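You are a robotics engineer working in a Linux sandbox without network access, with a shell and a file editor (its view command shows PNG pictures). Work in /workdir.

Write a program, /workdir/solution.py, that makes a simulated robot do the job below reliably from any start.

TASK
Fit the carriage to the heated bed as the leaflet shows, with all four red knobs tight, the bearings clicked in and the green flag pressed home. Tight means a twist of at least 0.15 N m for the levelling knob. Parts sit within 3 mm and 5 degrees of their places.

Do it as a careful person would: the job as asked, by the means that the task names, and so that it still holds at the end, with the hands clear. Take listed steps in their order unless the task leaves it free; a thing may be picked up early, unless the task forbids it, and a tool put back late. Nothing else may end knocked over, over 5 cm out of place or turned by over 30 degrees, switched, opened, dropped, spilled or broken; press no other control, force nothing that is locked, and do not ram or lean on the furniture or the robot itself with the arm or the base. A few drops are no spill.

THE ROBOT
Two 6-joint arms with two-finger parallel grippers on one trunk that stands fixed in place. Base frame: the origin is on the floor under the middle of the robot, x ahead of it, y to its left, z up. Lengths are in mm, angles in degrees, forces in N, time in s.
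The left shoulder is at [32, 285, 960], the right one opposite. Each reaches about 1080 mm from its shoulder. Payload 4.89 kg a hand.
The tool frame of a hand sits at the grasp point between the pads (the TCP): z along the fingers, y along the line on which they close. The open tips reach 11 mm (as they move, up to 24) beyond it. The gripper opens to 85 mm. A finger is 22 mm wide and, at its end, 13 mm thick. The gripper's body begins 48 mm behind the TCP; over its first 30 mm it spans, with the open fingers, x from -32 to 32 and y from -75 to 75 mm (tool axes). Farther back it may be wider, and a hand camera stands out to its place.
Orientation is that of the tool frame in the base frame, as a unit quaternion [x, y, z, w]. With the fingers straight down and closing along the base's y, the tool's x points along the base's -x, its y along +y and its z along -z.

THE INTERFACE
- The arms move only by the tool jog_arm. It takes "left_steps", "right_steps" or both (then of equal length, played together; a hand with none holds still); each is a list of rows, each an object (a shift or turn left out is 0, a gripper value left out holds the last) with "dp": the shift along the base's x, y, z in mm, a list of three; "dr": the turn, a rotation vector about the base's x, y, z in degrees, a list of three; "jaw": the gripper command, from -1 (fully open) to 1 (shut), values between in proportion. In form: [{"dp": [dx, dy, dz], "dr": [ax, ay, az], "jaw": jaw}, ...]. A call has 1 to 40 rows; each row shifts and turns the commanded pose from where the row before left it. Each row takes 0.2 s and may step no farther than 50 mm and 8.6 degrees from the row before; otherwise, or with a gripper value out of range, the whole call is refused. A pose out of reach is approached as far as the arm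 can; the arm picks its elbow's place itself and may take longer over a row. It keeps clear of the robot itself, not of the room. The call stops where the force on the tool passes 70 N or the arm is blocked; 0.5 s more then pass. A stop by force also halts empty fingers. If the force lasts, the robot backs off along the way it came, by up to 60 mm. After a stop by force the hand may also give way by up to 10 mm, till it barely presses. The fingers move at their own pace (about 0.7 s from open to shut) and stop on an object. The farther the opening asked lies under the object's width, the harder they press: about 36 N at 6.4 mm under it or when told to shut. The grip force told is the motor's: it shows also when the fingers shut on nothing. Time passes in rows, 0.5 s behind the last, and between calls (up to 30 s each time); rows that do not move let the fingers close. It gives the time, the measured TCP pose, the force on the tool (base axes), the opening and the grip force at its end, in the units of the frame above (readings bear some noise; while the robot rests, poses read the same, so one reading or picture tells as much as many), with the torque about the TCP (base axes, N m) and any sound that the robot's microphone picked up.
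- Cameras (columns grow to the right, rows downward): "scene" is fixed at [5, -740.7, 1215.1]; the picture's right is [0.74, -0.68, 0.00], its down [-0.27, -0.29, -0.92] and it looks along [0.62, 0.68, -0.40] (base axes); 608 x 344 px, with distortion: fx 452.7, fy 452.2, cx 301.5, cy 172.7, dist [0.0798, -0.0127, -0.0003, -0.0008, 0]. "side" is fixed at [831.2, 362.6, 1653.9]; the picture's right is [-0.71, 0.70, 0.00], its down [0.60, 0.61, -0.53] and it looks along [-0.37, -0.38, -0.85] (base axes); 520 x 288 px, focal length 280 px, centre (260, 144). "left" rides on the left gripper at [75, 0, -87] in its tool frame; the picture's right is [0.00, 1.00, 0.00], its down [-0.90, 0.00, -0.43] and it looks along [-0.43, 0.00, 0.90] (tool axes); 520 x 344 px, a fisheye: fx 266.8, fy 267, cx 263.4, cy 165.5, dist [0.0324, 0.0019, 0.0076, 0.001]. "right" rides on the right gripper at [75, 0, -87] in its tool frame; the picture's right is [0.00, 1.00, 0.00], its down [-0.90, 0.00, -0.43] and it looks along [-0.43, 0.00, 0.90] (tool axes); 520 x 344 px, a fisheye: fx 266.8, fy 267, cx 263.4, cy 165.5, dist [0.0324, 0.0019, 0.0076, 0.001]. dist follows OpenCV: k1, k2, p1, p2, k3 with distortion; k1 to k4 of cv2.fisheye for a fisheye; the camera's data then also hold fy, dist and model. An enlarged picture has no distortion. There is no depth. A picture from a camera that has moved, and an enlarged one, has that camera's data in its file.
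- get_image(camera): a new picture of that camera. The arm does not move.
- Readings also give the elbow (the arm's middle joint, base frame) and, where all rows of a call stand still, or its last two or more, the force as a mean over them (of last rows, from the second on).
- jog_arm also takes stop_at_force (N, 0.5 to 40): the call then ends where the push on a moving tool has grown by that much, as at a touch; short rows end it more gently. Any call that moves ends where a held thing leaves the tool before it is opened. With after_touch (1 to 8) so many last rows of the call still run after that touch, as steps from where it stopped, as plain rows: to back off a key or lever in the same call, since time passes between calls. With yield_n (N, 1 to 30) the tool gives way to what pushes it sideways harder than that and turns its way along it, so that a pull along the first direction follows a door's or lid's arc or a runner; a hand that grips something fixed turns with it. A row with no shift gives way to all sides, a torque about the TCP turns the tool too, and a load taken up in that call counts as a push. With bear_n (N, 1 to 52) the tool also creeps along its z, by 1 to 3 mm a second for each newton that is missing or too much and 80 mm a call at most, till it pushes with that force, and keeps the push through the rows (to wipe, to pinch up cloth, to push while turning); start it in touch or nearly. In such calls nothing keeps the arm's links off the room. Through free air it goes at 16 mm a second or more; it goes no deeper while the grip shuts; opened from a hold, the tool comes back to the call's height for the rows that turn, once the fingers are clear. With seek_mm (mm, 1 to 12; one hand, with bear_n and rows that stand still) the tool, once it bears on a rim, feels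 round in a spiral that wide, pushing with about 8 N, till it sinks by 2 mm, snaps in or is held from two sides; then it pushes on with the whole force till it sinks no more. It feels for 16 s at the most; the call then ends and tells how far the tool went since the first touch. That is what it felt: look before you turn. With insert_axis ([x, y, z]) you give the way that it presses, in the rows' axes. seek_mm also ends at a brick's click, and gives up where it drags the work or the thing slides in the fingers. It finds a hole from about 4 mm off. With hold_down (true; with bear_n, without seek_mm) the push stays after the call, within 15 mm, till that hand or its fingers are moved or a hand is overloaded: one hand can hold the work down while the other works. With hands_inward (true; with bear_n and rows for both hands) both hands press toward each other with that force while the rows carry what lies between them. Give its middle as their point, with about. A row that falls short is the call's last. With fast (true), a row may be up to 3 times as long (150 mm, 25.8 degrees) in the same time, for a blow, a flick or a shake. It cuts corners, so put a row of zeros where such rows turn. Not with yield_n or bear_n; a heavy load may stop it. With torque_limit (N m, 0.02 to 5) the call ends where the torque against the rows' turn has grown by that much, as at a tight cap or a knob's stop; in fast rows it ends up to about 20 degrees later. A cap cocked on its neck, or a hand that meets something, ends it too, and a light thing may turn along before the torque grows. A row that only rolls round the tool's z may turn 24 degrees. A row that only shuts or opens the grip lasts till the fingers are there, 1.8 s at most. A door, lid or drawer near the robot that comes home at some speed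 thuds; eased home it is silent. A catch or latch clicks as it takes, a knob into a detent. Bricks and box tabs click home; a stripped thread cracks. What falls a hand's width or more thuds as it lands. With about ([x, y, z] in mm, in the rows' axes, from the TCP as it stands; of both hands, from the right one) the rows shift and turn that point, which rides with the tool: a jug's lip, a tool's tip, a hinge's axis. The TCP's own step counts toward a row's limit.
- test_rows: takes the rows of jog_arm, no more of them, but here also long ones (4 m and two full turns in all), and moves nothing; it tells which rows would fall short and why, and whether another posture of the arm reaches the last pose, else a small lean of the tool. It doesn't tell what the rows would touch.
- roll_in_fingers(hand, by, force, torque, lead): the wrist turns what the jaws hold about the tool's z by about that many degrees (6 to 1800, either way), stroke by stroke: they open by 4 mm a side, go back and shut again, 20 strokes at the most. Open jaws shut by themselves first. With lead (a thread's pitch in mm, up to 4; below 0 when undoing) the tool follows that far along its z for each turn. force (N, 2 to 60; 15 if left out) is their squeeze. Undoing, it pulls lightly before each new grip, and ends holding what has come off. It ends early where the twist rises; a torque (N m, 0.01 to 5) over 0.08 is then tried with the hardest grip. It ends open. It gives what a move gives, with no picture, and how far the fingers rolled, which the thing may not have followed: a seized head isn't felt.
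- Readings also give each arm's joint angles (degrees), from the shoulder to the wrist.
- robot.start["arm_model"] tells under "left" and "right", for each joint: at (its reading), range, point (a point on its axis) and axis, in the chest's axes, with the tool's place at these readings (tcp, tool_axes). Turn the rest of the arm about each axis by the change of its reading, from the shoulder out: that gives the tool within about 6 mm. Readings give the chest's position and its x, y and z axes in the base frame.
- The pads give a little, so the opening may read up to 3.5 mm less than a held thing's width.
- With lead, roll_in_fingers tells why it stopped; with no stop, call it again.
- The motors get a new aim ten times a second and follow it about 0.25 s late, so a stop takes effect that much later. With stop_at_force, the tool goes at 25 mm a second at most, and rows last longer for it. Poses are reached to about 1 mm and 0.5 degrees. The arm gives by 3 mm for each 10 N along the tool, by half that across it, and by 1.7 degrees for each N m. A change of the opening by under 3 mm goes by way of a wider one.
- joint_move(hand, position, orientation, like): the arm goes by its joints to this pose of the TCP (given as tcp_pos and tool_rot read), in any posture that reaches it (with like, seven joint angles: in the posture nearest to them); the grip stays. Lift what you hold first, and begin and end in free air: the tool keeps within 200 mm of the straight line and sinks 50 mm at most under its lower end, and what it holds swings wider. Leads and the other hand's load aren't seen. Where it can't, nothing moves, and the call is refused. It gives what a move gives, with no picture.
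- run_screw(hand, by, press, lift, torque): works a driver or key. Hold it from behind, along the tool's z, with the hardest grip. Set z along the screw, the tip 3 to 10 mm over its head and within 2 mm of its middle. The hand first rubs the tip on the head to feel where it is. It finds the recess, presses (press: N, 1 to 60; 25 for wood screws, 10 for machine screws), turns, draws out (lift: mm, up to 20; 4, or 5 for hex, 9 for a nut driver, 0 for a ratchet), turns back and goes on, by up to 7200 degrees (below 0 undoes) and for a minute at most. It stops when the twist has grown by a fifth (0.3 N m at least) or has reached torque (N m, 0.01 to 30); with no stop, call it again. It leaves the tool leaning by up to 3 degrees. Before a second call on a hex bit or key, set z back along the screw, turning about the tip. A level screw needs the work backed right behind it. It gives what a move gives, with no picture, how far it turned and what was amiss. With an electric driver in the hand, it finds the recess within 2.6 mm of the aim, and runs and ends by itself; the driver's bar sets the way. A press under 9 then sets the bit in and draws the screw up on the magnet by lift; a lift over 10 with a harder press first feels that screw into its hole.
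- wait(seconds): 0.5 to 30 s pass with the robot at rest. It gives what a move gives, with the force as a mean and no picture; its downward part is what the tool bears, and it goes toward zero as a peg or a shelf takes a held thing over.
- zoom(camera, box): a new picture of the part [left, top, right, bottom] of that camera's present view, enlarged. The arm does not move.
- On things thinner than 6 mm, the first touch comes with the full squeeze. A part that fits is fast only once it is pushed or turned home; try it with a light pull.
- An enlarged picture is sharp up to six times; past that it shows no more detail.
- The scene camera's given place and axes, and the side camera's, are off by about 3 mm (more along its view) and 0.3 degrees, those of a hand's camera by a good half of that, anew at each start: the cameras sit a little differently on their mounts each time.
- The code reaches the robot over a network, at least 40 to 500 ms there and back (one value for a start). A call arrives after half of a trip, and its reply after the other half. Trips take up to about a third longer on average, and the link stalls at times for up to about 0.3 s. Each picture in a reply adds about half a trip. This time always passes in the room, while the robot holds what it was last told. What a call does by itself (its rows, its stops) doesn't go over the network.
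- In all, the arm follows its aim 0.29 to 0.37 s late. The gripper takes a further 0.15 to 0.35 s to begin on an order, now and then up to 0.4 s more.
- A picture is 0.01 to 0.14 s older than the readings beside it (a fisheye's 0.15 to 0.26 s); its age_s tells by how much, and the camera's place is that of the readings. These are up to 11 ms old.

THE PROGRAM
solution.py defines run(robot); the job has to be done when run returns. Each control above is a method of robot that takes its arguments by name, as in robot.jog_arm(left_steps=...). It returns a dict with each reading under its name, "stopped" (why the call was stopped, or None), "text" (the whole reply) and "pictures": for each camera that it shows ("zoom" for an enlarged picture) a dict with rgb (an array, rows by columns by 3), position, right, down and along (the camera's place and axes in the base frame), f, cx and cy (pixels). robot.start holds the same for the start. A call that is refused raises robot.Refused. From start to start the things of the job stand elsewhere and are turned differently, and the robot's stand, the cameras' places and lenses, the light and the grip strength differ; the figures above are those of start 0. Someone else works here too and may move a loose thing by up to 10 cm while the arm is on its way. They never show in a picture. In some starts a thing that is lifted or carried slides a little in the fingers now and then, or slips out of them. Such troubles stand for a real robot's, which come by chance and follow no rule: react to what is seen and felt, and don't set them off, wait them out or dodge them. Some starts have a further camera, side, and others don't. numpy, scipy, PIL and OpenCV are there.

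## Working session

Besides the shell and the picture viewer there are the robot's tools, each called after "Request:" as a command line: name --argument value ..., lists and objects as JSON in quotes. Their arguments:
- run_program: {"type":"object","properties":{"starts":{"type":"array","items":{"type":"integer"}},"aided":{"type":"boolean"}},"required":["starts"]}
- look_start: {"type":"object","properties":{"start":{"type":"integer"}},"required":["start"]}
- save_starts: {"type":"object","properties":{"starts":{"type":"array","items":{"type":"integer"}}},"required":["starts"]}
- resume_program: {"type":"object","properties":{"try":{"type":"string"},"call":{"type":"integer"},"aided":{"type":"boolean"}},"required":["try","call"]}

Start 0 reads:
t: 0.0
left_tcp_pos: [528.8, 185.9, 982.9]
left_tool_rot: [0.0, 1.0, 0.0, 0.0]
left_contact_force: [-0.7, 0.4, -0.7]
left_moment: [-0.06, -0.03, -0.03]
left_grip_width: 85.1
left_finger_force: 0.0
left_joint angles: [11.7, 6.5, 0.0, 107.2, 113.7, 90.0, 11.8]
left_elbow: [108.1, 403.4, 1381.7]
right_tcp_pos: [662.7, -372.2, 1077.1]
right_tool_rot: [-0.001, 1.0, -0.001, 0.0]
right_contact_force: [-0.6, 0.6, 0.6]
right_moment: [-0.01, 0.02, -0.03]
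right_grip_width: 85.4
right_finger_force: 0.0
right_joint angles: [-8.3, 13.7, 0.0, 84.1, 97.9, 90.1, -8.3]
right_elbow: [164.1, -427.7, 1372.6]
chest position: [0.0, -0.1, 960.1]
chest axes: [[1.0, 0.0004, 0.0], [-0.0004, 1.0, 0.0], [0.0, 0.0, 1.0]]
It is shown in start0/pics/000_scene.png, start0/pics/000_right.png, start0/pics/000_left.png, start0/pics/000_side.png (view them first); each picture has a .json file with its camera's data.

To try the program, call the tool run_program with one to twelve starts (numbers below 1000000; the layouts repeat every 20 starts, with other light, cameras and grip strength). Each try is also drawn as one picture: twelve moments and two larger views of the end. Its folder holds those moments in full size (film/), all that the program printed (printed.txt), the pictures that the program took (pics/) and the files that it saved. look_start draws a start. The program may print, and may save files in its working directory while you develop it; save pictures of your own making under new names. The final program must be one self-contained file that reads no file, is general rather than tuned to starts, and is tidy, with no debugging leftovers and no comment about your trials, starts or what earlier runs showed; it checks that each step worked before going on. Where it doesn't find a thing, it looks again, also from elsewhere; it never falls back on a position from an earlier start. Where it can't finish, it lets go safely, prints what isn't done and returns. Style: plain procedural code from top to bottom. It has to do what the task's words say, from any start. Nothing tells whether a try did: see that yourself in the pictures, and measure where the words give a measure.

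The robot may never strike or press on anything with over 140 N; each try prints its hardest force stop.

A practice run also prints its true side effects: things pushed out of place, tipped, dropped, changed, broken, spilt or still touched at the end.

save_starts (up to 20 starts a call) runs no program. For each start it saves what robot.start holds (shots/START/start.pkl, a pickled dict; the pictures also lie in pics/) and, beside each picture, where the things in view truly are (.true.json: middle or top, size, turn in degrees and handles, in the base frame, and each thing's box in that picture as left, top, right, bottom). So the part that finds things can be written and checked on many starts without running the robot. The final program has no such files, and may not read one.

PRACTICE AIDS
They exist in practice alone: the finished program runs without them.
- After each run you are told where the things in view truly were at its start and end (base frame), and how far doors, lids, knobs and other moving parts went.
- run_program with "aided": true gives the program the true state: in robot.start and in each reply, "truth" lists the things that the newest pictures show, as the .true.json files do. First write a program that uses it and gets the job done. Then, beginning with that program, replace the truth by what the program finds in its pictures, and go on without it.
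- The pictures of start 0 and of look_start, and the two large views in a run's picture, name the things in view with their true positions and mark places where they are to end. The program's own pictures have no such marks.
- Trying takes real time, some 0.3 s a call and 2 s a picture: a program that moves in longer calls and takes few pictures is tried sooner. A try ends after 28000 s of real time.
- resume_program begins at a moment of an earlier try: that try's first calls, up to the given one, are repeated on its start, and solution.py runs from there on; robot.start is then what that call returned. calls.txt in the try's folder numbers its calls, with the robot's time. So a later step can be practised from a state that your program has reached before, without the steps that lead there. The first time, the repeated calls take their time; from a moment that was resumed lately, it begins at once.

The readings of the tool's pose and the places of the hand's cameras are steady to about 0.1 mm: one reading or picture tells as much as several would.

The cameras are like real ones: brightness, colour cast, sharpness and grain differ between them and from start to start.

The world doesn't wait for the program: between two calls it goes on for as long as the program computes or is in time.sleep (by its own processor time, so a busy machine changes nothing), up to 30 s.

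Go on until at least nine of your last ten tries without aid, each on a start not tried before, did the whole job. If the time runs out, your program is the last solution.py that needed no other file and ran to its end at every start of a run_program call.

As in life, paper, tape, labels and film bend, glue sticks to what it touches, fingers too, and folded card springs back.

```bash
cd /workdir; ls -laR . | head -50; for f in start0/pics/*.json; do echo $f; cat $f; echo; done; nproc; free -g; python3 -V
```

```text
.:
total 16
drwxr-xr-x  4 agent agent 4096 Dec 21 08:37 .
drwxr-xr-x 22 root  root  4096 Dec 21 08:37 ..
drwxr-xr-x  2 agent agent 4096 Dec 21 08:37 pics
drwxr-xr-x  3 agent agent 4096 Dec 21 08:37 start0

./pics:
total 8
drwxr-xr-x 2 agent agent 4096 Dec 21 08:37 .
drwxr-xr-x 4 agent agent 4096 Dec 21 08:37 ..

./start0:
total 12
drwxr-xr-x 3 agent agent 4096 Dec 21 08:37 .
drwxr-xr-x 4 agent agent 4096 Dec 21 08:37 ..
drwxr-xr-x 2 agent agent 4096 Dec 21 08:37 pics

./start0/pics:
total 1032
drwxr-xr-x 2 agent agent   4096 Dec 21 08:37 .
drwxr-xr-x 3 agent agent   4096 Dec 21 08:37 ..
-rw-r--r-- 1 agent agent    267 Jan  1  1970 000_left.json
-rw-r--r-- 1 agent agent 248617 Jan  1  1970 000_left.png
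-rw-r--r-- 1 agent agent    268 Jan  1  1970 000_right.json
-rw-r--r-- 1 agent agent 236137 Jan  1  1970 000_right.png
-rw-r--r-- 1 agent agent    274 Jan  1  1970 000_scene.json
-rw-r--r-- 1 agent agent 298265 Jan  1  1970 000_scene.png
-rw-r--r-- 1 agent agent    194 Jan  1  1970 000_side.json
-rw-r--r-- 1 agent agent 243979 Jan  1  1970 000_side.png
start0/pics/000_left.json
{"position": [455.0, 184.6, 1070.6], "right": [-0.0018, 1.0, 0.0003], "down": [0.9026, 0.0014, 0.4305], "along": [0.4305, 0.0009, -0.9026], "f": 266.8, "cx": 263.4, "cy": 165.5, "fy": 267.0, "dist": [0.0324, 0.0019, 0.0076, 0.001], "model": "fisheye", "age_s": 0.227}
start0/pics/000_right.json
{"position": [588.3, -372.4, 1164.5], "right": [-0.002, 1.0, -0.0021], "down": [0.9022, 0.0027, 0.4314], "along": [0.4314, -0.001, -0.9022], "f": 266.8, "cx": 263.4, "cy": 165.5, "fy": 267.0, "dist": [0.0324, 0.0019, 0.0076, 0.001], "model": "fisheye", "age_s": 0.181}
start0/pics/000_scene.json
{"position": [5.0, -740.7, 1215.1], "right": [0.7375, -0.6754, 0.0], "down": [-0.267, -0.2916, -0.9185], "along": [0.6203, 0.6774, -0.3954], "f": 452.7, "cx": 301.5, "cy": 172.7, "fy": 452.2, "dist": [0.0798, -0.0127, -0.0003, -0.0008, 0], "model": "radial", "age_s": 0.057}
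start0/pics/000_side.json
{"position": [831.2, 362.6, 1653.9], "right": [-0.7145, 0.6997, 0.0], "down": [0.5951, 0.6077, -0.526], "along": [-0.368, -0.3758, -0.8505], "f": 280.4, "cx": 260.0, "cy": 144.0, "age_s": 0.055}
2
               total        used        free      shared  buff/cache   available
Mem:               3           0           3           0           0           3
Swap:              0           0           0
Python 3.13.15
```

View /workdir/start0/pics/000_scene.png

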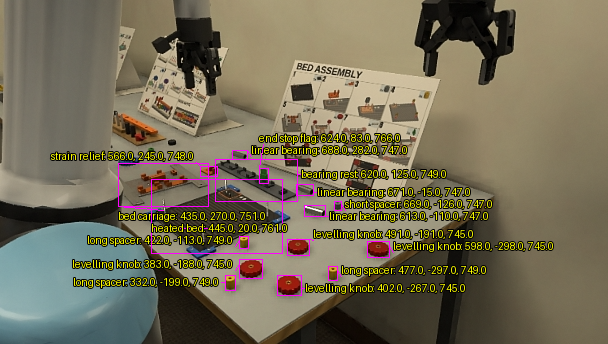

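View /workdir/start0/pics/000_right.png

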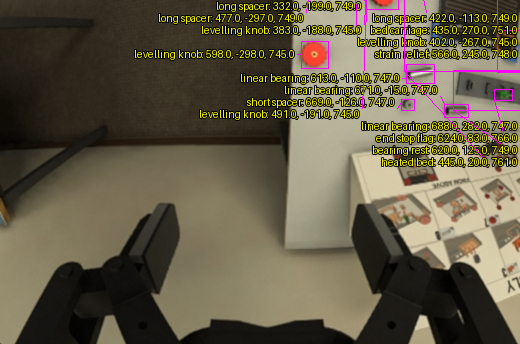

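View /workdir/start0/pics/000_left.png

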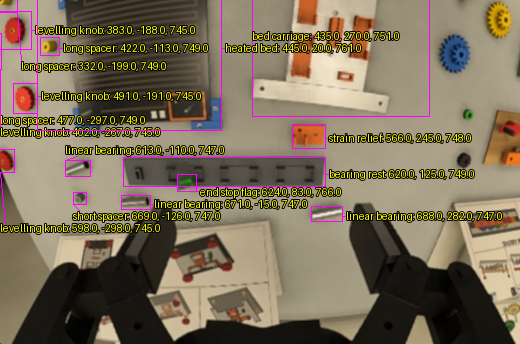

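View /workdir/start0/pics/000_side.png

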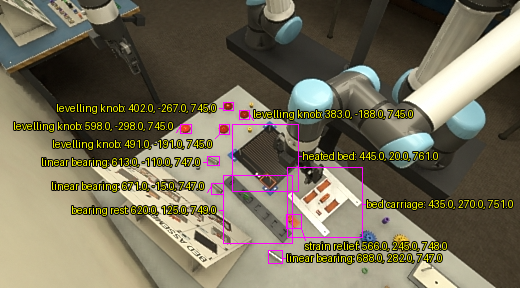

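Request:
save_starts --starts '[0,1,2,3,4,5,6,7,8,9,10,11,12,13,14,15,16,17,18,19]'

```text
shots/0: start.pkl, pics/000_scene.true.json, pics/000_right.true.json, pics/000_left.true.json, pics/000_side.true.json
shots/1: start.pkl, pics/000_scene.true.json, pics/000_right.true.json, pics/000_left.true.json, pics/000_side.true.json
shots/2: start.pkl, pics/000_scene.true.json, pics/000_right.true.json, pics/000_left.true.json, pics/000_side.true.json
shots/3: start.pkl, pics/000_scene.true.json, pics/000_right.true.json, pics/000_left.true.json, pics/000_side.true.json
shots/4: start.pkl, pics/000_scene.true.json, pics/000_right.true.json, pics/000_left.true.json, pics/000_side.true.json
shots/5: start.pkl, pics/000_scene.true.json, pics/000_right.true.json, pics/000_left.true.json, pics/000_side.true.json
shots/6: start.pkl, pics/000_scene.true.json, pics/000_right.true.json, pics/000_left.true.json, pics/000_side.true.json
shots/7: start.pkl, pics/000_scene.true.json, pics/000_right.true.json, pics/000_left.true.json, pics/000_side.true.json
shots/8: start.pkl, pics/000_scene.true.json, pics/000_right.true.json, pics/000_left.true.json, pics/000_side.true.json
shots/9: start.pkl, pics/000_scene.true.json, pics/000_right.true.json, pics/000_left.true.json, pics/000_side.true.json
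shots/10: start.pkl, pics/000_scene.true.json, pics/000_right.true.json, pics/000_left.true.json, pics/000_side.true.json
shots/11: start.pkl, pics/000_scene.true.json, pics/000_right.true.json, pics/000_left.true.json, pics/000_side.true.json
shots/12: start.pkl, pics/000_scene.true.json, pics/000_right.true.json, pics/000_left.true.json, pics/000_side.true.json
shots/13: start.pkl, pics/000_scene.true.json, pics/000_right.true.json, pics/000_left.true.json, pics/000_side.true.json
shots/14: start.pkl, pics/000_scene.true.json, pics/000_right.true.json, pics/000_left.true.json, pics/000_side.true.json
shots/15: start.pkl, pics/000_scene.true.json, pics/000_right.true.json, pics/000_left.true.json, pics/000_side.true.json
shots/16: start.pkl, pics/000_scene.true.json, pics/000_right.true.json, pics/000_left.true.json, pics/000_side.true.json
shots/17: start.pkl, pics/000_scene.true.json, pics/000_right.true.json, pics/000_left.true.json, pics/000_side.true.json
shots/18: start.pkl, pics/000_scene.true.json, pics/000_right.true.json, pics/000_left.true.json, pics/000_side.true.json
shots/19: start.pkl, pics/000_scene.true.json, pics/000_right.true.json, pics/000_left.true.json, pics/000_side.true.json
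```

```bash
cd /workdir; ls shots shots/0 shots/0/pics; cat shots/0/pics/*scene*.true.json; python3 -c "
import pickle
d=pickle.load(open('shots/0/start.pkl','rb'))
for k,v in d.items():
    if k=='pictures':
        for c,p in v.items(): print(c,{a:(b if a!='rgb' else b.shape) for a,b in p.items()})
    else: print(k,repr(v))
"
```

```text
shots:
0
1
10
11
12
13
14
15
16
17
18
19
2
3
4
5
6
7
8
9

shots/0:
pics
start.pkl

shots/0/pics:
000_left.json
000_left.png
000_left.true.json
000_right.json
000_right.png
000_right.true.json
000_scene.json
000_scene.png
000_scene.true.json
000_side.json
000_side.png
000_side.true.json
{"time_s": 0.0, "things": [{"name": "strain relief", "centre": [566.0, 245.0, 748.0], "size": [42.0, 26.0, 16.0], "yaw": -90.0, "tilt": 0, "foot_top_z": [740.0, 756.0], "box": [200, 166, 217, 176]}, {"name": "short spacer", "centre": [669.0, -126.0, 747.0], "size": [16.0, 16.0, 14.0], "yaw": -117.0, "tilt": 0, "foot_top_z": [740.0, 754.0], "box": [334, 201, 341, 210]}, {"name": "long spacer", "centre": [332.0, -199.0, 749.0], "size": [16.0, 16.0, 18.0], "yaw": 62.0, "tilt": 0, "foot_top_z": [740.0, 758.0], "box": [225, 275, 235, 290]}, {"name": "long spacer", "centre": [422.0, -113.0, 749.0], "size": [16.0, 16.0, 18.0], "yaw": 120.0, "tilt": 0, "foot_top_z": [740.0, 758.0], "box": [239, 236, 248, 248]}, {"name": "long spacer", "centre": [477.0, -297.0, 749.0], "size": [16.0, 16.0, 18.0], "yaw": 11.0, "tilt": 0, "foot_top_z": [740.0, 758.0], "box": [328, 266, 337, 280]}, {"name": "bed carriage", "centre": [435.0, 270.0, 751.0], "size": [180.0, 178.0, 22.0], "yaw": 175.0, "tilt": 0, "foot_top_z": [740.0, 762.0], "box": [118, 163, 208, 206]}, {"name": "linear bearing", "centre": [688.0, 282.0, 747.0], "size": [45.0, 15.0, 15.0], "yaw": -78.0, "tilt": 0,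 "foot_top_z": [740.0, 755.0], "box": [232, 150, 247, 159]}, {"name": "linear bearing", "centre": [613.0, -110.0, 747.0], "size": [45.0, 15.0, 15.0], "yaw": 106.0, "tilt": 0, "foot_top_z": [740.0, 755.0], "box": [304, 205, 325, 216]}, {"name": "linear bearing", "centre": [671.0, -15.0, 747.0], "size": [45.0, 15.0, 15.0], "yaw": -84.0, "tilt": 0, "foot_top_z": [740.0, 755.0], "box": [296, 184, 313, 195]}, {"name": "levelling knob", "centre": [383.0, -188.0, 745.0], "size": [40.0, 40.0, 11.0], "yaw": 18.0, "tilt": 0, "foot_top_z": [740.0, 751.0], "box": [239, 259, 262, 278]}, {"name": "levelling knob", "centre": [402.0, -267.0, 745.0], "size": [40.0, 40.0, 11.0], "yaw": 31.0, "tilt": 0, "foot_top_z": [740.0, 751.0], "box": [277, 275, 301, 295]}, {"name": "levelling knob", "centre": [491.0, -191.0, 745.0], "size": [40.0, 40.0, 11.0], "yaw": 167.0, "tilt": 0, "foot_top_z": [740.0, 751.0], "box": [287, 239, 309, 255]}, {"name": "levelling knob", "centre": [598.0, -298.0, 745.0], "size": [40.0, 40.0, 11.0], "yaw": -42.0, "tilt": 0, "foot_top_z": [740.0, 751.0], "box": [367, 241, 389, 257]}, {"name": "end stop flag", "centre": [624.0, 83.0, 766.0], "size": [10.0, 18.0, 36.0], "yaw": -165.0, "tilt": 0, "foot_top_z": [748.0, 784.0], "box": [259, 168, 268, 183]}, {"name": "bearing rest", "centre": [620.0, 125.0, 749.0], "size": [290.0, 44.0, 18.0], "yaw": -90.0, "tilt": 0, "foot_top_z": [740.0, 758.0], "box": [215, 159, 297, 201]}, {"name": "heated bed", "centre": [445.0, 20.0, 761.0], "size": [200.0, 200.0, 42.0], "yaw": -90.0, "tilt": 0, "foot_top_z": [740.0, 782.0], "box": [151, 179, 282, 253]}]}stopped None
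text 't: 0.0\nleft_tcp_pos: [528.8, 185.9, 982.9]\nleft_tool_rot: [0.0, 1.0, 0.0, 0.0]\nleft_contact_force: [-0.7, 0.4, -0.7]\nleft_moment: [-0.06, -0.03, -0.03]\nleft_grip_width: 85.1\nleft_finger_force: 0.0\nleft_joint angles: [11.7, 6.5, 0.0, 107.2, 113.7, 90.0, 11.8]\nleft_elbow: [108.1, 403.4, 1381.7]\nright_tcp_pos: [662.7, -372.2, 1077.1]\nright_tool_rot: [-0.001, 1.0, -0.001, 0.0]\nright_contact_force: [-0.6, 0.6, 0.6]\nright_moment: [-0.01, 0.02, -0.03]\nright_grip_width: 85.4\nright_finger_force: 0.0\nright_joint angles: [-8.3, 13.7, 0.0, 84.1, 97.9, 90.1, -8.3]\nright_elbow: [164.1, -427.7, 1372.6]\nchest position: [0.0, -0.1, 960.1]\nchest axes: [[1.0, 0.0004, 0.0], [-0.0004, 1.0, 0.0], [0.0, 0.0, 1.0]]'
t 0.0
left_tcp_pos [528.8, 185.9, 982.9]
left_tool_rot [0.0, 1.0, 0.0, 0.0]
left_contact_force [-0.7, 0.4, -0.7]
left_moment [-0.06, -0.03, -0.03]
left_grip_width 85.1
left_finger_force 0.0
left_joint angles [11.7, 6.5, 0.0, 107.2, 113.7, 90.0, 11.8]
left_elbow [108.1, 403.4, 1381.7]
right_tcp_pos [662.7, -372.2, 1077.1]
right_tool_rot [-0.001, 1.0, -0.001, 0.0]
right_contact_force [-0.6, 0.6, 0.6]
right_moment [-0.01, 0.02, -0.03]
right_grip_width 85.4
right_finger_force 0.0
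right_joint angles [-8.3, 13.7, 0.0, 84.1, 97.9, 90.1, -8.3]
right_elbow [164.1, -427.7, 1372.6]
chest position [0.0, -0.1, 960.1]
chest axes [[1.0, 0.0004, 0.0], [-0.0004, 1.0, 0.0], [0.0, 0.0, 1.0]]
scene {'position': array([   5. , -740.7, 1215.1]), 'right': array([ 0.7375, -0.6754,  0.    ]), 'down': array([-0.267 , -0.2916, -0.9185]), 'along': array([ 0.6203,  0.6774, -0.3954]), 'f': 452.7, 'cx': 301.5, 'cy': 172.7, 'fy': 452.2, 'dist': array([ 0.0798, -0.0127, -0.0003, -0.0008,  0.    ]), 'model': 'radial', 'age_s': 0.057, 'rgb': (344, 608, 3)}
right {'position': array([ 588.3, -372.4, 1164.5]), 'right': array([-0.002 ,  1.    , -0.0021]), 'down': array([0.9022, 0.0027, 0.4314]), 'along': array([ 0.4314, -0.001 , -0.9022]), 'f': 266.8, 'cx': 263.4, 'cy': 165.5, 'fy': 267.0, 'dist': array([0.0324, 0.0019, 0.0076, 0.001 ]), 'model': 'fisheye', 'age_s': 0.181, 'rgb': (344, 520, 3)}
left {'position': array([ 455. ,  184.6, 1070.6]), 'right': array([-1.8e-03,  1.0e+00,  3.0e-04]), 'down': array([0.9026, 0.0014, 0.4305]), 'along': array([ 4.305e-01,  9.000e-04, -9.026e-01]), 'f': 266.8, 'cx': 263.4, 'cy': 165.5, 'fy': 267.0, 'dist': array([0.0324, 0.0019, 0.0076, 0.001 ]), 'model': 'fisheye', 'age_s': 0.227, 'rgb': (344, 520, 3)}
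side {'position': array([ 831.2,  362.6, 1653.9]), 'right': array([-0.7145,  0.6997,  0.    ]), 'down': array([ 0.5951,  0.6077, -0.526 ]), 'along': array([-0.368 , -0.3758, -0.8505]), 'f': 280.4, 'cx': 260.0, 'cy': 144.0, 'age_s': 0.055, 'rgb': (288, 520, 3)}
arm_model {'left': {'at': [11.74, 6.45, 0.0, 107.21, 113.66, 90.0, 11.77], 'range': [[-170.0, 170.0], [-95.0, 112.0], [0.0, 0.0], [2.0, 164.0], [-66.0, 273.0], [-170.0, 170.0], [-175.0, 175.0]], 'point': [[60.0, 420.0, 0.0], [31.9, 284.9, 0.0], [31.9, 284.9, 0.0], [105.4, 403.4, 422.3], [456.9, 330.3, 265.0], [431.0, 206.0, 265.0], [528.9, 185.6, 165.0]], 'axis': [[0.0, 0.0, -1.0], [0.2035, 0.9791, 0.0], [0.0, 0.0, 0.0], [0.2035, 0.9791, 0.0], [-0.2035, -0.9791, 0.0], [0.9791, -0.2035, 0.0], [0.0, 0.0001, 1.0]], 'slides': [False, False, False, False, False, False, False], 'tcp': [528.9, 185.6, 22.9], 'tool_axes': [[-1.0, -0.0004, 0.0], [-0.0004, 1.0, -0.0001], [0.0, -0.0001, -1.0]]}, 'right': {'at': [-8.26, 13.73, 0.0, 84.14, 97.94, 90.13, -8.3], 'range': [[-170.0, 170.0], [-95.0, 112.0], [0.0, 0.0], [2.0, 164.0], [-66.0, 273.0], [-170.0, 170.0], [-175.0, 175.0]], 'point': [[60.0, -420.0, 0.0], [79.8, -283.4, 0.0], [79.8, -283.4, 0.0], [160.9, -427.6, 412.8], [545.1, -483.4, 359.1], [563.4, -357.7, 359.1], [662.4, -372.3, 259.2]], 'axis': [[0.0, 0.0, 1.0], [0.1437, 0.9896, 0.0], [0.0, 0.0, 0.0], [0.1437, 0.9896, 0.0], [-0.1437, -0.9896, 0.0], [-0.9896, 0.1437, -0.001], [0.0007, -0.0023, -1.0]], 'slides': [False, False, False, False, False, False, False], 'tcp': [662.5, -372.6, 117.2], 'tool_axes': [[-1.0, -0.0007, -0.0007], [-0.0007, 1.0, -0.0023], [0.0007, -0.0023, -1.0]]}}
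```

```bash
cd /workdir; cat > solution.py <<'E'
import numpy as np
def run(robot):
    r=robot.zoom(camera='scene', box=[270,50,450,200])
    print(r['text'])
    r=robot.zoom(camera='scene', box=[280,60,370,130])
    r=robot.zoom(camera='scene', box=[350,60,440,135])
    r=robot.zoom(camera='scene', box=[110,140,310,260])
    print({k:v for k,v in r['pictures']['zoom'].items() if k!='rgb'}, r['pictures']['zoom']['rgb'].shape)
E
python3 - <<'E'
import json,glob
for s in range(20):
    th={}
    for f in glob.glob(f'shots/{s}/pics/*.true.json'):
        for t in json.load(open(f))['things']:
            th[(t['name'],tuple(t['centre']))]=t
    print('--',s)
    for k in sorted(th):
        t=th[k]; print('   ',t['name'],t['centre'],t['size'],t['yaw'],t['tilt'])
E
```

```text
-- 0
    bearing rest [620.0, 125.0, 749.0] [290.0, 44.0, 18.0] -90.0 0
    bed carriage [435.0, 270.0, 751.0] [180.0, 178.0, 22.0] 175.0 0
    end stop flag [624.0, 83.0, 766.0] [10.0, 18.0, 36.0] -165.0 0
    heated bed [445.0, 20.0, 761.0] [200.0, 200.0, 42.0] -90.0 0
    levelling knob [383.0, -188.0, 745.0] [40.0, 40.0, 11.0] 18.0 0
    levelling knob [402.0, -267.0, 745.0] [40.0, 40.0, 11.0] 31.0 0
    levelling knob [491.0, -191.0, 745.0] [40.0, 40.0, 11.0] 167.0 0
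    levelling knob [598.0, -298.0, 745.0] [40.0, 40.0, 11.0] -42.0 0
    linear bearing [613.0, -110.0, 747.0] [45.0, 15.0, 15.0] 106.0 0
    linear bearing [671.0, -15.0, 747.0] [45.0, 15.0, 15.0] -84.0 0
    linear bearing [688.0, 282.0, 747.0] [45.0, 15.0, 15.0] -78.0 0
    long spacer [332.0, -199.0, 749.0] [16.0, 16.0, 18.0] 62.0 0
    long spacer [422.0, -113.0, 749.0] [16.0, 16.0, 18.0] 120.0 0
    long spacer [477.0, -297.0, 749.0] [16.0, 16.0, 18.0] 11.0 0
    short spacer [669.0, -126.0, 747.0] [16.0, 16.0, 14.0] -117.0 0
    strain relief [566.0, 245.0, 748.0] [42.0, 26.0, 16.0] -90.0 0
-- 1
    bearing rest [620.0, 75.0, 749.0] [290.0, 44.0, 18.0] -90.0 0
    bed carriage [436.0, 226.0, 751.0] [180.0, 178.0, 22.0] -89.0 0
    bed leaflet [809.0, -94.0, 873.0] [420.0, 193.0, 265.0] -89.0 0
    end stop flag [588.0, -131.0, 758.0] [10.0, 18.0, 36.0] -166.0 0
    levelling knob [351.0, -308.0, 745.0] [40.0, 40.0, 11.0] 2.0 0
    levelling knob [391.0, -182.0, 745.0] [40.0, 40.0, 11.0] 155.0 0
    levelling knob [487.0, -231.0, 745.0] [40.0, 40.0, 11.0] 77.0 0
    levelling knob [630.0, -253.0, 745.0] [40.0, 40.0, 11.0] 67.0 0
    linear bearing [566.0, 147.0, 747.0] [45.0, 15.0, 15.0] -10.0 0
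    linear bearing [670.0, 242.0, 747.0] [45.0, 15.0, 15.0] -83.0 0
    linear bearing [763.0, 179.0, 747.0] [45.0, 15.0, 15.0] 52.0 0
    long spacer [363.0, -246.0, 749.0] [16.0, 16.0, 18.0] 92.0 0
    long spacer [681.0, 22.0, 749.0] [16.0, 16.0, 18.0] -178.0 0
    long spacer [723.0, -333.0, 749.0] [16.0, 16.0, 18.0] 64.0 0
    short spacer [334.0, -208.0, 747.0] [16.0, 16.0, 14.0] 41.0 0
    strain relief [559.0, -298.0, 748.0] [42.0, 26.0, 16.0] -60.0 0
-- 2
    bearing rest [570.0, 175.0, 749.0] [290.0, 44.0, 18.0] -90.0 0
    bed carriage [394.0, 331.0, 751.0] [180.0, 178.0, 22.0] 179.0 0
    bed leaflet [755.0, 179.0, 873.0] [420.0, 193.0, 265.0] -91.0 0
    end stop flag [626.0, 289.0, 758.0] [10.0, 18.0, 36.0] -109.0 0
    levelling knob [338.0, -111.0, 745.0] [40.0, 40.0, 11.0] -115.0 0
    levelling knob [424.0, -234.0, 745.0] [40.0, 40.0, 11.0] -36.0 0
    levelling knob [551.0, -52.0, 745.0] [40.0, 40.0, 11.0] -172.0 0
    levelling knob [559.0, -141.0, 745.0] [40.0, 40.0, 11.0] -106.0 0
    linear bearing [470.0, -131.0, 747.0] [45.0, 15.0, 15.0] -104.0 0
    linear bearing [600.0, 388.0, 747.0] [45.0, 15.0, 15.0] -25.0 0
    linear bearing [629.0, -92.0, 747.0] [45.0, 15.0, 15.0] 143.0 0
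    long spacer [275.0, -231.0, 749.0] [16.0, 16.0, 18.0] -117.0 0
    long spacer [285.0, -137.0, 749.0] [16.0, 16.0, 18.0] 2.0 0
    long spacer [428.0, -77.0, 749.0] [16.0, 16.0, 18.0] -115.0 0
    short spacer [542.0, 3.0, 747.0] [16.0, 16.0, 14.0] -31.0 0
    strain relief [711.0, -160.0, 748.0] [42.0, 26.0, 16.0] -174.0 0
-- 3
    bearing rest [520.0, 75.0, 749.0] [290.0, 44.0, 18.0] -90.0 0
    bed carriage [325.0, 197.0, 751.0] [180.0, 178.0, 22.0] -98.0 0
    bed leaflet [705.0, -138.0, 873.0] [420.0, 193.0, 265.0] -92.0 0
    end stop flag [598.0, 199.0, 758.0] [10.0, 18.0, 36.0] -105.0 0
    levelling knob [252.0, -213.0, 745.0] [40.0, 40.0, 11.0] -100.0 0
    levelling knob [318.0, -180.0, 745.0] [40.0, 40.0, 11.0] -96.0 0
    levelling knob [433.0, -314.0, 745.0] [40.0, 40.0, 11.0] 23.0 0
    levelling knob [527.0, -320.0, 745.0] [40.0, 40.0, 11.0] 64.0 0
    linear bearing [407.0, -242.0, 747.0] [45.0, 15.0, 15.0] 83.0 0
    linear bearing [475.0, 15.0, 747.0] [45.0, 15.0, 15.0] 105.0 0
    linear bearing [585.0, 146.0, 747.0] [45.0, 15.0, 15.0] 21.0 0
    long spacer [282.0, -337.0, 749.0] [16.0, 16.0, 18.0] 69.0 0
    long spacer [413.0, -366.0, 749.0] [16.0, 16.0, 18.0] -167.0 0
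    long spacer [533.0, -218.0, 749.0] [16.0, 16.0, 18.0] -29.0 0
    short spacer [492.0, -155.0, 747.0] [16.0, 16.0, 14.0] 6.0 0
    strain relief [558.0, -140.0, 748.0] [42.0, 26.0, 16.0] -177.0 0
-- 4
    bearing rest [534.0, 87.0, 749.0] [290.0, 44.0, 18.0] -89.0 0
    bed carriage [351.0, 228.0, 751.0] [180.0, 178.0, 22.0] 20.0 0
    bed leaflet [711.0, -137.0, 873.0] [420.0, 193.0, 265.0] -101.0 0
    end stop flag [550.0, -251.0, 758.0] [10.0, 18.0, 36.0] 67.0 0
    levelling knob [253.0, -232.0, 745.0] [40.0, 40.0, 11.0] -1.0 0
    levelling knob [324.0, -336.0, 745.0] [40.0, 40.0, 11.0] 44.0 0
    levelling knob [342.0, -253.0, 745.0] [40.0, 40.0, 11.0] -74.0 0
    levelling knob [503.0, -183.0, 745.0] [40.0, 40.0, 11.0] -107.0 0
    linear bearing [456.0, -21.0, 747.0] [45.0, 15.0, 15.0] -80.0 82
    linear bearing [472.0, 71.0, 747.0] [45.0, 15.0, 15.0] 86.0 0
    linear bearing [656.0, 208.0, 747.0] [45.0, 15.0, 15.0] 142.0 0
    long spacer [224.0, -370.0, 749.0] [16.0, 16.0, 18.0] 69.0 0
    long spacer [232.0, -329.0, 749.0] [16.0, 16.0, 18.0] 45.0 0
    long spacer [439.0, -180.0, 749.0] [16.0, 16.0, 18.0] -148.0 0
    short spacer [427.0, -254.0, 747.0] [16.0, 16.0, 14.0] 150.0 0
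    strain relief [506.0, -115.0, 748.0] [42.0, 26.0, 16.0] 11.0 0
-- 5
    bearing rest [546.0, 23.0, 749.0] [290.0, 44.0, 18.0] -82.0 0
    bed carriage [349.0, 184.0, 751.0] [180.0, 178.0, 22.0] 79.0 0
    bed leaflet [731.0, -93.0, 873.0] [420.0, 193.0, 265.0] -97.0 0
    end stop flag [542.0, 201.0, 758.0] [10.0, 18.0, 36.0] 61.0 0
    levelling knob [291.0, -308.0, 745.0] [40.0, 40.0, 11.0] -55.0 0
    levelling knob [387.0, -376.0, 745.0] [40.0, 40.0, 11.0] 130.0 0
    levelling knob [446.0, -290.0, 745.0] [40.0, 40.0, 11.0] -70.0 0
    levelling knob [519.0, -315.0, 745.0] [40.0, 40.0, 11.0] -157.0 0
    linear bearing [479.0, -9.0, 747.0] [45.0, 15.0, 15.0] -68.0 0
    linear bearing [488.0, -124.0, 747.0] [45.0, 15.0, 15.0] -37.0 0
    linear bearing [589.0, 181.0, 748.0] [45.0, 15.0, 15.0] -25.0 61
    long spacer [302.0, -252.0, 749.0] [16.0, 16.0, 18.0] -98.0 0
    long spacer [365.0, -292.0, 749.0] [16.0, 16.0, 18.0] 69.0 0
    long spacer [481.0, -209.0, 749.0] [16.0, 16.0, 18.0] -92.0 0
    short spacer [213.0, -224.0, 747.0] [16.0, 16.0, 14.0] 146.0 0
    strain relief [578.0, -196.0, 748.0] [42.0, 26.0, 16.0] -96.0 0
-- 6
    bearing rest [845.0, 109.0, 749.0] [290.0, 44.0, 18.0] -135.0 0
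    bed carriage [813.0, 350.0, 751.0] [180.0, 178.0, 22.0] -48.0 0
    end stop flag [582.0, -219.0, 758.0] [10.0, 18.0, 36.0] 150.0 0
    heated bed [647.0, 159.0, 761.0] [200.0, 200.0, 42.0] -135.0 0
    levelling knob [405.0, -13.0, 745.0] [40.0, 40.0, 11.0] -46.0 0
    levelling knob [491.0, 77.0, 745.0] [40.0, 40.0, 11.0] 151.0 0
    levelling knob [571.0, -12.0, 745.0] [40.0, 40.0, 11.0] 33.0 0
    levelling knob [597.0, -117.0, 745.0] [40.0, 40.0, 11.0] 135.0 0
    linear bearing [722.0, -48.0, 747.0] [45.0, 15.0, 15.0] -171.0 0
    linear bearing [735.0, 45.0, 747.0] [45.0, 15.0, 15.0] -138.0 0
    linear bearing [946.0, 277.0, 747.0] [45.0, 15.0, 15.0] -11.0 0
    long spacer [516.0, -148.0, 749.0] [16.0, 16.0, 18.0] -32.0 0
    long spacer [562.0, -158.0, 749.0] [16.0, 16.0, 18.0] -129.0 0
    long spacer [669.0, -63.0, 749.0] [16.0, 16.0, 18.0] -62.0 0
    short spacer [622.0, -59.0, 747.0] [16.0, 16.0, 14.0] -136.0 0
    strain relief [520.0, -49.0, 748.0] [42.0, 26.0, 16.0] 171.0 0
-- 7
    bearing rest [620.0, 175.0, 749.0] [290.0, 44.0, 18.0] -90.0 0
    bed carriage [424.0, 328.0, 751.0] [180.0, 178.0, 22.0] 45.0 0
    end stop flag [632.0, 163.0, 764.0] [10.0, 18.0, 36.0] -172.0 0
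    heated bed [445.0, 70.0, 761.0] [200.0, 200.0, 42.0] -90.0 0
    levelling knob [355.0, -192.0, 745.0] [40.0, 40.0, 11.0] 139.0 0
    levelling knob [458.0, -132.0, 745.0] [40.0, 40.0, 11.0] -45.0 0
    levelling knob [655.0, -12.0, 745.0] [40.0, 40.0, 11.0] -91.0 0
    levelling knob [672.0, -162.0, 745.0] [40.0, 40.0, 11.0] -108.0 0
    linear bearing [579.0, 159.0, 750.0] [45.0, 15.0, 15.0] 140.0 87
    linear bearing [584.0, 270.0, 747.0] [45.0, 15.0, 15.0] 107.0 0
    linear bearing [666.0, 260.0, 747.0] [45.0, 15.0, 15.0] 125.0 0
    long spacer [488.0, -66.0, 749.0] [16.0, 16.0, 18.0] -11.0 0
    long spacer [517.0, -132.0, 749.0] [16.0, 16.0, 18.0] 93.0 0
    long spacer [582.0, -50.0, 749.0] [16.0, 16.0, 18.0] 69.0 0
    short spacer [478.0, -228.0, 747.0] [16.0, 16.0, 14.0] -123.0 0
    strain relief [672.0, -218.0, 748.0] [42.0, 26.0, 16.0] 7.0 0
-- 8
    bed carriage [740.0, 264.0, 751.0] [180.0, 178.0, 22.0] 31.0 0
    bed leaflet [852.0, -175.0, 873.0] [420.0, 193.0, 265.0] -147.0 0
    end stop flag [525.0, -122.0, 758.0] [10.0, 18.0, 36.0] 52.0 0
    heated bed [576.0, 88.0, 761.0] [200.0, 200.0, 42.0] -135.0 0
    levelling knob [350.0, 4.0, 745.0] [40.0, 40.0, 11.0] 144.0 0
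    levelling knob [400.0, -63.0, 745.0] [40.0, 40.0, 11.0] -123.0 0
    levelling knob [442.0, -223.0, 745.0] [40.0, 40.0, 11.0] 75.0 0
    levelling knob [470.0, -18.0, 745.0] [40.0, 40.0, 11.0] 69.0 0
    linear bearing [708.0, -6.0, 754.0] [45.0, 15.0, 15.0] -44.0 17
    linear bearing [801.0, 123.0, 747.0] [45.0, 15.0, 15.0] -136.0 0
    linear bearing [944.0, 125.0, 747.0] [45.0, 15.0, 15.0] -143.0 0
    long spacer [486.0, -162.0, 749.0] [16.0, 16.0, 18.0] 3.0 0
    long spacer [542.0, -93.0, 749.0] [16.0, 16.0, 18.0] 42.0 0
    long spacer [609.0, -70.0, 749.0] [16.0, 16.0, 18.0] -143.0 0
    short spacer [441.0, -109.0, 747.0] [16.0, 16.0, 14.0] 22.0 0
    strain relief [562.0, -161.0, 748.0] [42.0, 26.0, 16.0] 76.0 0
-- 9
    bearing rest [620.0, 175.0, 749.0] [290.0, 44.0, 18.0] -90.0 0
    bed carriage [428.0, 335.0, 751.0] [180.0, 178.0, 22.0] -87.0 0
    bed leaflet [794.0, 195.0, 873.0] [420.0, 193.0, 265.0] -90.0 0
    end stop flag [692.0, -40.0, 758.0] [10.0, 18.0, 36.0] 88.0 0
    levelling knob [353.0, -164.0, 745.0] [40.0, 40.0, 11.0] 177.0 0
    levelling knob [449.0, -111.0, 745.0] [40.0, 40.0, 11.0] -162.0 0
    levelling knob [523.0, -172.0, 745.0] [40.0, 40.0, 11.0] 158.0 0
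    levelling knob [623.0, -163.0, 745.0] [40.0, 40.0, 11.0] -53.0 0
    linear bearing [503.0, 215.0, 747.0] [45.0, 15.0, 15.0] -3.0 0
    linear bearing [560.0, 272.0, 747.0] [45.0, 15.0, 15.0] 116.0 0
    linear bearing [662.0, 59.0, 747.0] [45.0, 15.0, 15.0] 100.0 0
    long spacer [319.0, 84.0, 749.0] [16.0, 16.0, 18.0] 99.0 0
    long spacer [355.0, -73.0, 749.0] [16.0, 16.0, 18.0] 98.0 0
    long spacer [532.0, -69.0, 749.0] [16.0, 16.0, 18.0] 79.0 0
    short spacer [619.0, -24.0, 747.0] [16.0, 16.0, 14.0] 67.0 0
    strain relief [624.0, -106.0, 748.0] [42.0, 26.0, 16.0] 178.0 0
-- 10
    bearing rest [620.0, 125.0, 749.0] [290.0, 44.0, 18.0] -90.0 0
    bed carriage [446.0, 289.0, 751.0] [180.0, 178.0, 22.0] -101.0 0
    end stop flag [638.0, -186.0, 758.0] [10.0, 18.0, 36.0] 28.0 0
    heated bed [445.0, 20.0, 761.0] [200.0, 200.0, 42.0] -90.0 0
    levelling knob [344.0, -186.0, 745.0] [40.0, 40.0, 11.0] -49.0 0
    levelling knob [371.0, -275.0, 745.0] [40.0, 40.0, 11.0] -111.0 0
    levelling knob [453.0, -289.0, 745.0] [40.0, 40.0, 11.0] 58.0 0
    levelling knob [584.0, -260.0, 745.0] [40.0, 40.0, 11.0] -81.0 0
    linear bearing [579.0, 83.0, 747.0] [45.0, 15.0, 15.0] -57.0 0
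    linear bearing [598.0, -79.0, 747.0] [45.0, 15.0, 15.0] 136.0 0
    linear bearing [709.0, 291.0, 747.0] [45.0, 15.0, 15.0] 166.0 0
    long spacer [456.0, -174.0, 749.0] [16.0, 16.0, 18.0] -140.0 0
    long spacer [496.0, -187.0, 749.0] [16.0, 16.0, 18.0] 90.0 0
    long spacer [519.0, -117.0, 749.0] [16.0, 16.0, 18.0] -100.0 0
    short spacer [514.0, -152.0, 747.0] [16.0, 16.0, 14.0] -22.0 0
    strain relief [599.0, -157.0, 748.0] [42.0, 26.0, 16.0] 84.0 0
-- 11
    bearing rest [620.0, 125.0, 749.0] [290.0, 44.0, 18.0] -90.0 0
    bed carriage [408.0, 266.0, 751.0] [180.0, 178.0, 22.0] 174.0 0
    bed leaflet [769.0, 102.0, 873.0] [420.0, 193.0, 265.0] -88.0 0
    end stop flag [575.0, 165.0, 758.0] [10.0, 18.0, 36.0] -78.0 0
    levelling knob [356.0, -261.0, 745.0] [40.0, 40.0, 11.0] 75.0 0
    levelling knob [427.0, -196.0, 745.0] [40.0, 40.0, 11.0] -91.0 0
    levelling knob [491.0, -225.0, 745.0] [40.0, 40.0, 11.0] 117.0 0
    levelling knob [706.0, -192.0, 745.0] [40.0, 40.0, 11.0] -71.0 0
    linear bearing [538.0, 378.0, 747.0] [45.0, 15.0, 15.0] -88.0 0
    linear bearing [541.0, 222.0, 747.0] [45.0, 15.0, 15.0] -87.0 0
    linear bearing [592.0, 319.0, 747.0] [45.0, 15.0, 15.0] -41.0 0
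    long spacer [305.0, -106.0, 749.0] [16.0, 16.0, 18.0] 139.0 0
    long spacer [409.0, -130.0, 749.0] [16.0, 16.0, 18.0] -59.0 0
    long spacer [617.0, -171.0, 749.0] [16.0, 16.0, 18.0] 117.0 0
    short spacer [562.0, -197.0, 747.0] [16.0, 16.0, 14.0] 7.0 0
    strain relief [500.0, -162.0, 748.0] [42.0, 26.0, 16.0] 8.0 0
-- 12
    bearing rest [670.0, 75.0, 749.0] [290.0, 44.0, 18.0] -90.0 0
    bed carriage [470.0, 243.0, 751.0] [180.0, 178.0, 22.0] -4.0 0
    end stop flag [355.0, -12.0, 758.0] [10.0, 18.0, 36.0] -170.0 0
    heated bed [495.0, -30.0, 761.0] [200.0, 200.0, 42.0] -90.0 0
    levelling knob [390.0, -352.0, 745.0] [40.0, 40.0, 11.0] -47.0 0
    levelling knob [450.0, -242.0, 745.0] [40.0, 40.0, 11.0] 138.0 0
    levelling knob [614.0, -324.0, 745.0] [40.0, 40.0, 11.0] -65.0 0
    levelling knob [709.0, -288.0, 745.0] [40.0, 40.0, 11.0] -113.0 0
    linear bearing [385.0, -193.0, 747.0] [45.0, 15.0, 15.0] -60.0 0
    linear bearing [607.0, 152.0, 747.0] [45.0, 15.0, 15.0] -161.0 0
    linear bearing [719.0, 8.0, 747.0] [45.0, 15.0, 15.0] -127.0 0
    long spacer [374.0, -296.0, 749.0] [16.0, 16.0, 18.0] -36.0 0
    long spacer [529.0, -190.0, 749.0] [16.0, 16.0, 18.0] -42.0 0
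    long spacer [653.0, -135.0, 749.0] [16.0, 16.0, 18.0] -137.0 0
    short spacer [576.0, -242.0, 747.0] [16.0, 16.0, 14.0] -142.0 0
    strain relief [601.0, -183.0, 748.0] [42.0, 26.0, 16.0] -9.0 0
-- 13
    bearing rest [670.0, 175.0, 749.0] [290.0, 44.0, 18.0] -90.0 0
    bed carriage [476.0, 343.0, 751.0] [180.0, 178.0, 22.0] -4.0 0
    bed leaflet [868.0, 140.0, 873.0] [420.0, 193.0, 265.0] -97.0 0
    end stop flag [609.0, 235.0, 758.0] [10.0, 18.0, 36.0] -82.0 0
    levelling knob [460.0, -79.0, 745.0] [40.0, 40.0, 11.0] -129.0 0
    levelling knob [488.0, -227.0, 745.0] [40.0, 40.0, 11.0] 25.0 0
    levelling knob [576.0, -132.0, 745.0] [40.0, 40.0, 11.0] 54.0 0
    levelling knob [650.0, -142.0, 745.0] [40.0, 40.0, 11.0] 16.0 0
    linear bearing [479.0, 204.0, 747.0] [45.0, 15.0, 15.0] 169.0 0
    linear bearing [632.0, 391.0, 747.0] [45.0, 15.0, 15.0] 48.0 0
    linear bearing [656.0, 4.0, 748.0] [45.0, 15.0, 15.0] -18.0 100
    long spacer [392.0, -92.0, 749.0] [16.0, 16.0, 18.0] -152.0 0
    long spacer [420.0, -135.0, 749.0] [16.0, 16.0, 18.0] -37.0 0
    long spacer [658.0, -34.0, 749.0] [16.0, 16.0, 18.0] 86.0 0
    short spacer [718.0, -31.0, 747.0] [16.0, 16.0, 14.0] 81.0 0
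    strain relief [737.0, -133.0, 748.0] [42.0, 26.0, 16.0] -57.0 0
-- 14
    bearing rest [570.0, 125.0, 749.0] [290.0, 44.0, 18.0] -90.0 0
    bed carriage [389.0, 289.0, 751.0] [180.0, 178.0, 22.0] 77.0 0
    bed leaflet [781.0, 33.0, 873.0] [420.0, 193.0, 265.0] -79.0 0
    end stop flag [357.0, -154.0, 758.0] [10.0, 18.0, 36.0] 75.0 0
    levelling knob [351.0, -207.0, 745.0] [40.0, 40.0, 11.0] 25.0 0
    levelling knob [384.0, -273.0, 745.0] [40.0, 40.0, 11.0] 175.0 0
    levelling knob [452.0, -140.0, 745.0] [40.0, 40.0, 11.0] -173.0 0
    levelling knob [541.0, -195.0, 745.0] [40.0, 40.0, 11.0] -149.0 0
    linear bearing [518.0, 41.0, 748.0] [45.0, 15.0, 15.0] -134.0 177
    linear bearing [635.0, 112.0, 748.0] [45.0, 15.0, 15.0] 97.0 106
    linear bearing [648.0, -50.0, 748.0] [45.0, 15.0, 15.0] -134.0 166
    long spacer [367.0, -113.0, 749.0] [16.0, 16.0, 18.0] -150.0 0
    long spacer [487.0, 154.0, 749.0] [16.0, 16.0, 18.0] -83.0 0
    long spacer [531.0, -107.0, 749.0] [16.0, 16.0, 18.0] -75.0 0
    short spacer [263.0, -60.0, 747.0] [16.0, 16.0, 14.0] -54.0 0
    strain relief [446.0, -263.0, 748.0] [42.0, 26.0, 16.0] -152.0 0
-- 15
    bearing rest [620.0, 84.0, 749.0] [290.0, 44.0, 18.0] -82.0 0
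    bed carriage [368.0, 244.0, 751.0] [180.0, 178.0, 22.0] -81.0 0
    bed leaflet [783.0, 72.0, 873.0] [420.0, 193.0, 265.0] -89.0 0
    end stop flag [539.0, -30.0, 758.0] [10.0, 18.0, 36.0] -150.0 0
    levelling knob [314.0, -269.0, 745.0] [40.0, 40.0, 11.0] -149.0 0
    levelling knob [382.0, -163.0, 745.0] [40.0, 40.0, 11.0] 16.0 0
    levelling knob [526.0, -137.0, 745.0] [40.0, 40.0, 11.0] 175.0 0
    levelling knob [527.0, -220.0, 745.0] [40.0, 40.0, 11.0] 68.0 0
    linear bearing [565.0, 208.0, 751.0] [45.0, 15.0, 15.0] 9.0 9
    linear bearing [588.0, 326.0, 747.0] [45.0, 15.0, 15.0] -45.0 0
    linear bearing [627.0, 36.0, 755.0] [45.0, 15.0, 15.0] -82.0 0
    long spacer [395.0, -221.0, 749.0] [16.0, 16.0, 18.0] 99.0 0
    long spacer [509.0, 196.0, 749.0] [16.0, 16.0, 18.0] 148.0 0
    long spacer [606.0, -112.0, 749.0] [16.0, 16.0, 18.0] 67.0 0
    short spacer [251.0, -261.0, 747.0] [16.0, 16.0, 14.0] 75.0 0
    strain relief [661.0, -221.0, 748.0] [42.0, 26.0, 16.0] 171.0 0
-- 16
    bearing rest [570.0, 125.0, 749.0] [290.0, 44.0, 18.0] -90.0 0
    bed carriage [373.0, 248.0, 751.0] [180.0, 178.0, 22.0] -86.0 0
    bed leaflet [771.0, 53.0, 873.0] [420.0, 193.0, 265.0] -88.0 0
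    end stop flag [489.0, -136.0, 758.0] [10.0, 18.0, 36.0] -146.0 0
    levelling knob [292.0, -297.0, 745.0] [40.0, 40.0, 11.0] 16.0 0
    levelling knob [347.0, -212.0, 745.0] [40.0, 40.0, 11.0] 2.0 0
    levelling knob [421.0, -210.0, 745.0] [40.0, 40.0, 11.0] -116.0 0
    levelling knob [608.0, -109.0, 745.0] [40.0, 40.0, 11.0] 83.0 0
    linear bearing [434.0, -121.0, 747.0] [45.0, 15.0, 15.0] -179.0 0
    linear bearing [504.0, 298.0, 747.0] [45.0, 15.0, 15.0] -124.0 0
    linear bearing [619.0, 179.0, 747.0] [45.0, 15.0, 15.0] -120.0 0
    long spacer [261.0, -182.0, 749.0] [16.0, 16.0, 18.0] 152.0 0
    long spacer [329.0, -124.0, 749.0] [16.0, 16.0, 18.0] -107.0 0
    long spacer [521.0, -11.0, 749.0] [16.0, 16.0, 18.0] -60.0 0
    short spacer [453.0, -272.0, 747.0] [16.0, 16.0, 14.0] 76.0 0
    strain relief [538.0, -250.0, 748.0] [42.0, 26.0, 16.0] 138.0 0
-- 17
    bearing rest [676.0, 95.0, 749.0] [290.0, 44.0, 18.0] -85.0 0
    bed carriage [473.0, 282.0, 751.0] [180.0, 178.0, 22.0] -103.0 0
    end stop flag [744.0, 237.0, 758.0] [10.0, 18.0, 36.0] 11.0 0
    heated bed [495.0, 20.0, 761.0] [200.0, 200.0, 42.0] -90.0 0
    levelling knob [398.0, -201.0, 745.0] [40.0, 40.0, 11.0] -93.0 0
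    levelling knob [528.0, -300.0, 745.0] [40.0, 40.0, 11.0] 54.0 0
    levelling knob [551.0, -225.0, 745.0] [40.0, 40.0, 11.0] 171.0 0
    levelling knob [695.0, -106.0, 745.0] [40.0, 40.0, 11.0] 133.0 0
    linear bearing [625.0, 338.0, 747.0] [45.0, 15.0, 15.0] 18.0 0
    linear bearing [677.0, -170.0, 747.0] [45.0, 15.0, 15.0] -161.0 0
    linear bearing [718.0, 69.0, 751.0] [45.0, 15.0, 15.0] 163.0 28
    long spacer [433.0, -146.0, 749.0] [16.0, 16.0, 18.0] 165.0 0
    long spacer [486.0, -150.0, 749.0] [16.0, 16.0, 18.0] -122.0 0
    long spacer [682.0, -276.0, 749.0] [16.0, 16.0, 18.0] 10.0 0
    short spacer [387.0, -149.0, 747.0] [16.0, 16.0, 14.0] 0.0 0
    strain relief [557.0, -129.0, 748.0] [42.0, 26.0, 16.0] -3.0 0
-- 18
    bearing rest [629.0, 121.0, 749.0] [290.0, 44.0, 18.0] -92.0 0
    bed carriage [366.0, 291.0, 751.0] [180.0, 178.0, 22.0] -167.0 0
    bed leaflet [779.0, -5.0, 873.0] [420.0, 193.0, 265.0] -89.0 0
    end stop flag [321.0, -163.0, 758.0] [10.0, 18.0, 36.0] -170.0 0
    levelling knob [278.0, -227.0, 745.0] [40.0, 40.0, 11.0] -139.0 0
    levelling knob [388.0, -246.0, 745.0] [40.0, 40.0, 11.0] -119.0 0
    levelling knob [389.0, -176.0, 745.0] [40.0, 40.0, 11.0] -30.0 0
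    levelling knob [626.0, -287.0, 745.0] [40.0, 40.0, 11.0] -8.0 0
    linear bearing [516.0, 225.0, 747.0] [45.0, 15.0, 15.0] -92.0 0
    linear bearing [544.0, 165.0, 747.0] [45.0, 15.0, 15.0] -128.0 0
    linear bearing [718.0, 238.0, 748.0] [45.0, 15.0, 15.0] -116.0 90
    long spacer [527.0, 44.0, 749.0] [16.0, 16.0, 18.0] -40.0 0
    long spacer [564.0, -8.0, 749.0] [16.0, 16.0, 18.0] -44.0 0
    long spacer [565.0, 45.0, 749.0] [16.0, 16.0, 18.0] 25.0 0
    short spacer [576.0, -124.0, 747.0] [16.0, 16.0, 14.0] 113.0 0
    strain relief [499.0, -148.0, 748.0] [42.0, 26.0, 16.0] -80.0 0
-- 19
    bearing rest [560.0, -66.0, 749.0] [290.0, 44.0, 18.0] -89.0 0
    bed carriage [380.0, 157.0, 751.0] [180.0, 178.0, 22.0] -1.0 0
    bed leaflet [747.0, -40.0, 873.0] [420.0, 193.0, 265.0] -91.0 0
    end stop flag [268.0, -19.0, 758.0] [10.0, 18.0, 36.0] -155.0 0
    levelling knob [288.0, -347.0, 745.0] [40.0, 40.0, 11.0] 141.0 0
    levelling knob [307.0, -261.0, 745.0] [40.0, 40.0, 11.0] 82.0 0
    levelling knob [359.0, -366.0, 745.0] [40.0, 40.0, 11.0] -57.0 0
    levelling knob [506.0, -301.0, 745.0] [40.0, 40.0, 11.0] 48.0 0
    linear bearing [555.0, 119.0, 747.0] [45.0, 15.0, 15.0] -165.0 0
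    linear bearing [559.0, -38.0, 755.0] [45.0, 15.0, 15.0] -89.0 0
    linear bearing [579.0, -164.0, 753.0] [45.0, 15.0, 15.0] -76.0 0
    long spacer [413.0, -214.0, 749.0] [16.0, 16.0, 18.0] -32.0 0
    long spacer [611.0, -249.0, 749.0] [16.0, 16.0, 18.0] 54.0 0
    long spacer [618.0, -155.0, 749.0] [16.0, 16.0, 18.0] -24.0 0
    short spacer [374.0, -265.0, 747.0] [16.0, 16.0, 14.0] 179.0 0
    strain relief [588.0, -325.0, 748.0] [42.0, 26.0, 16.0] -74.0 0
```

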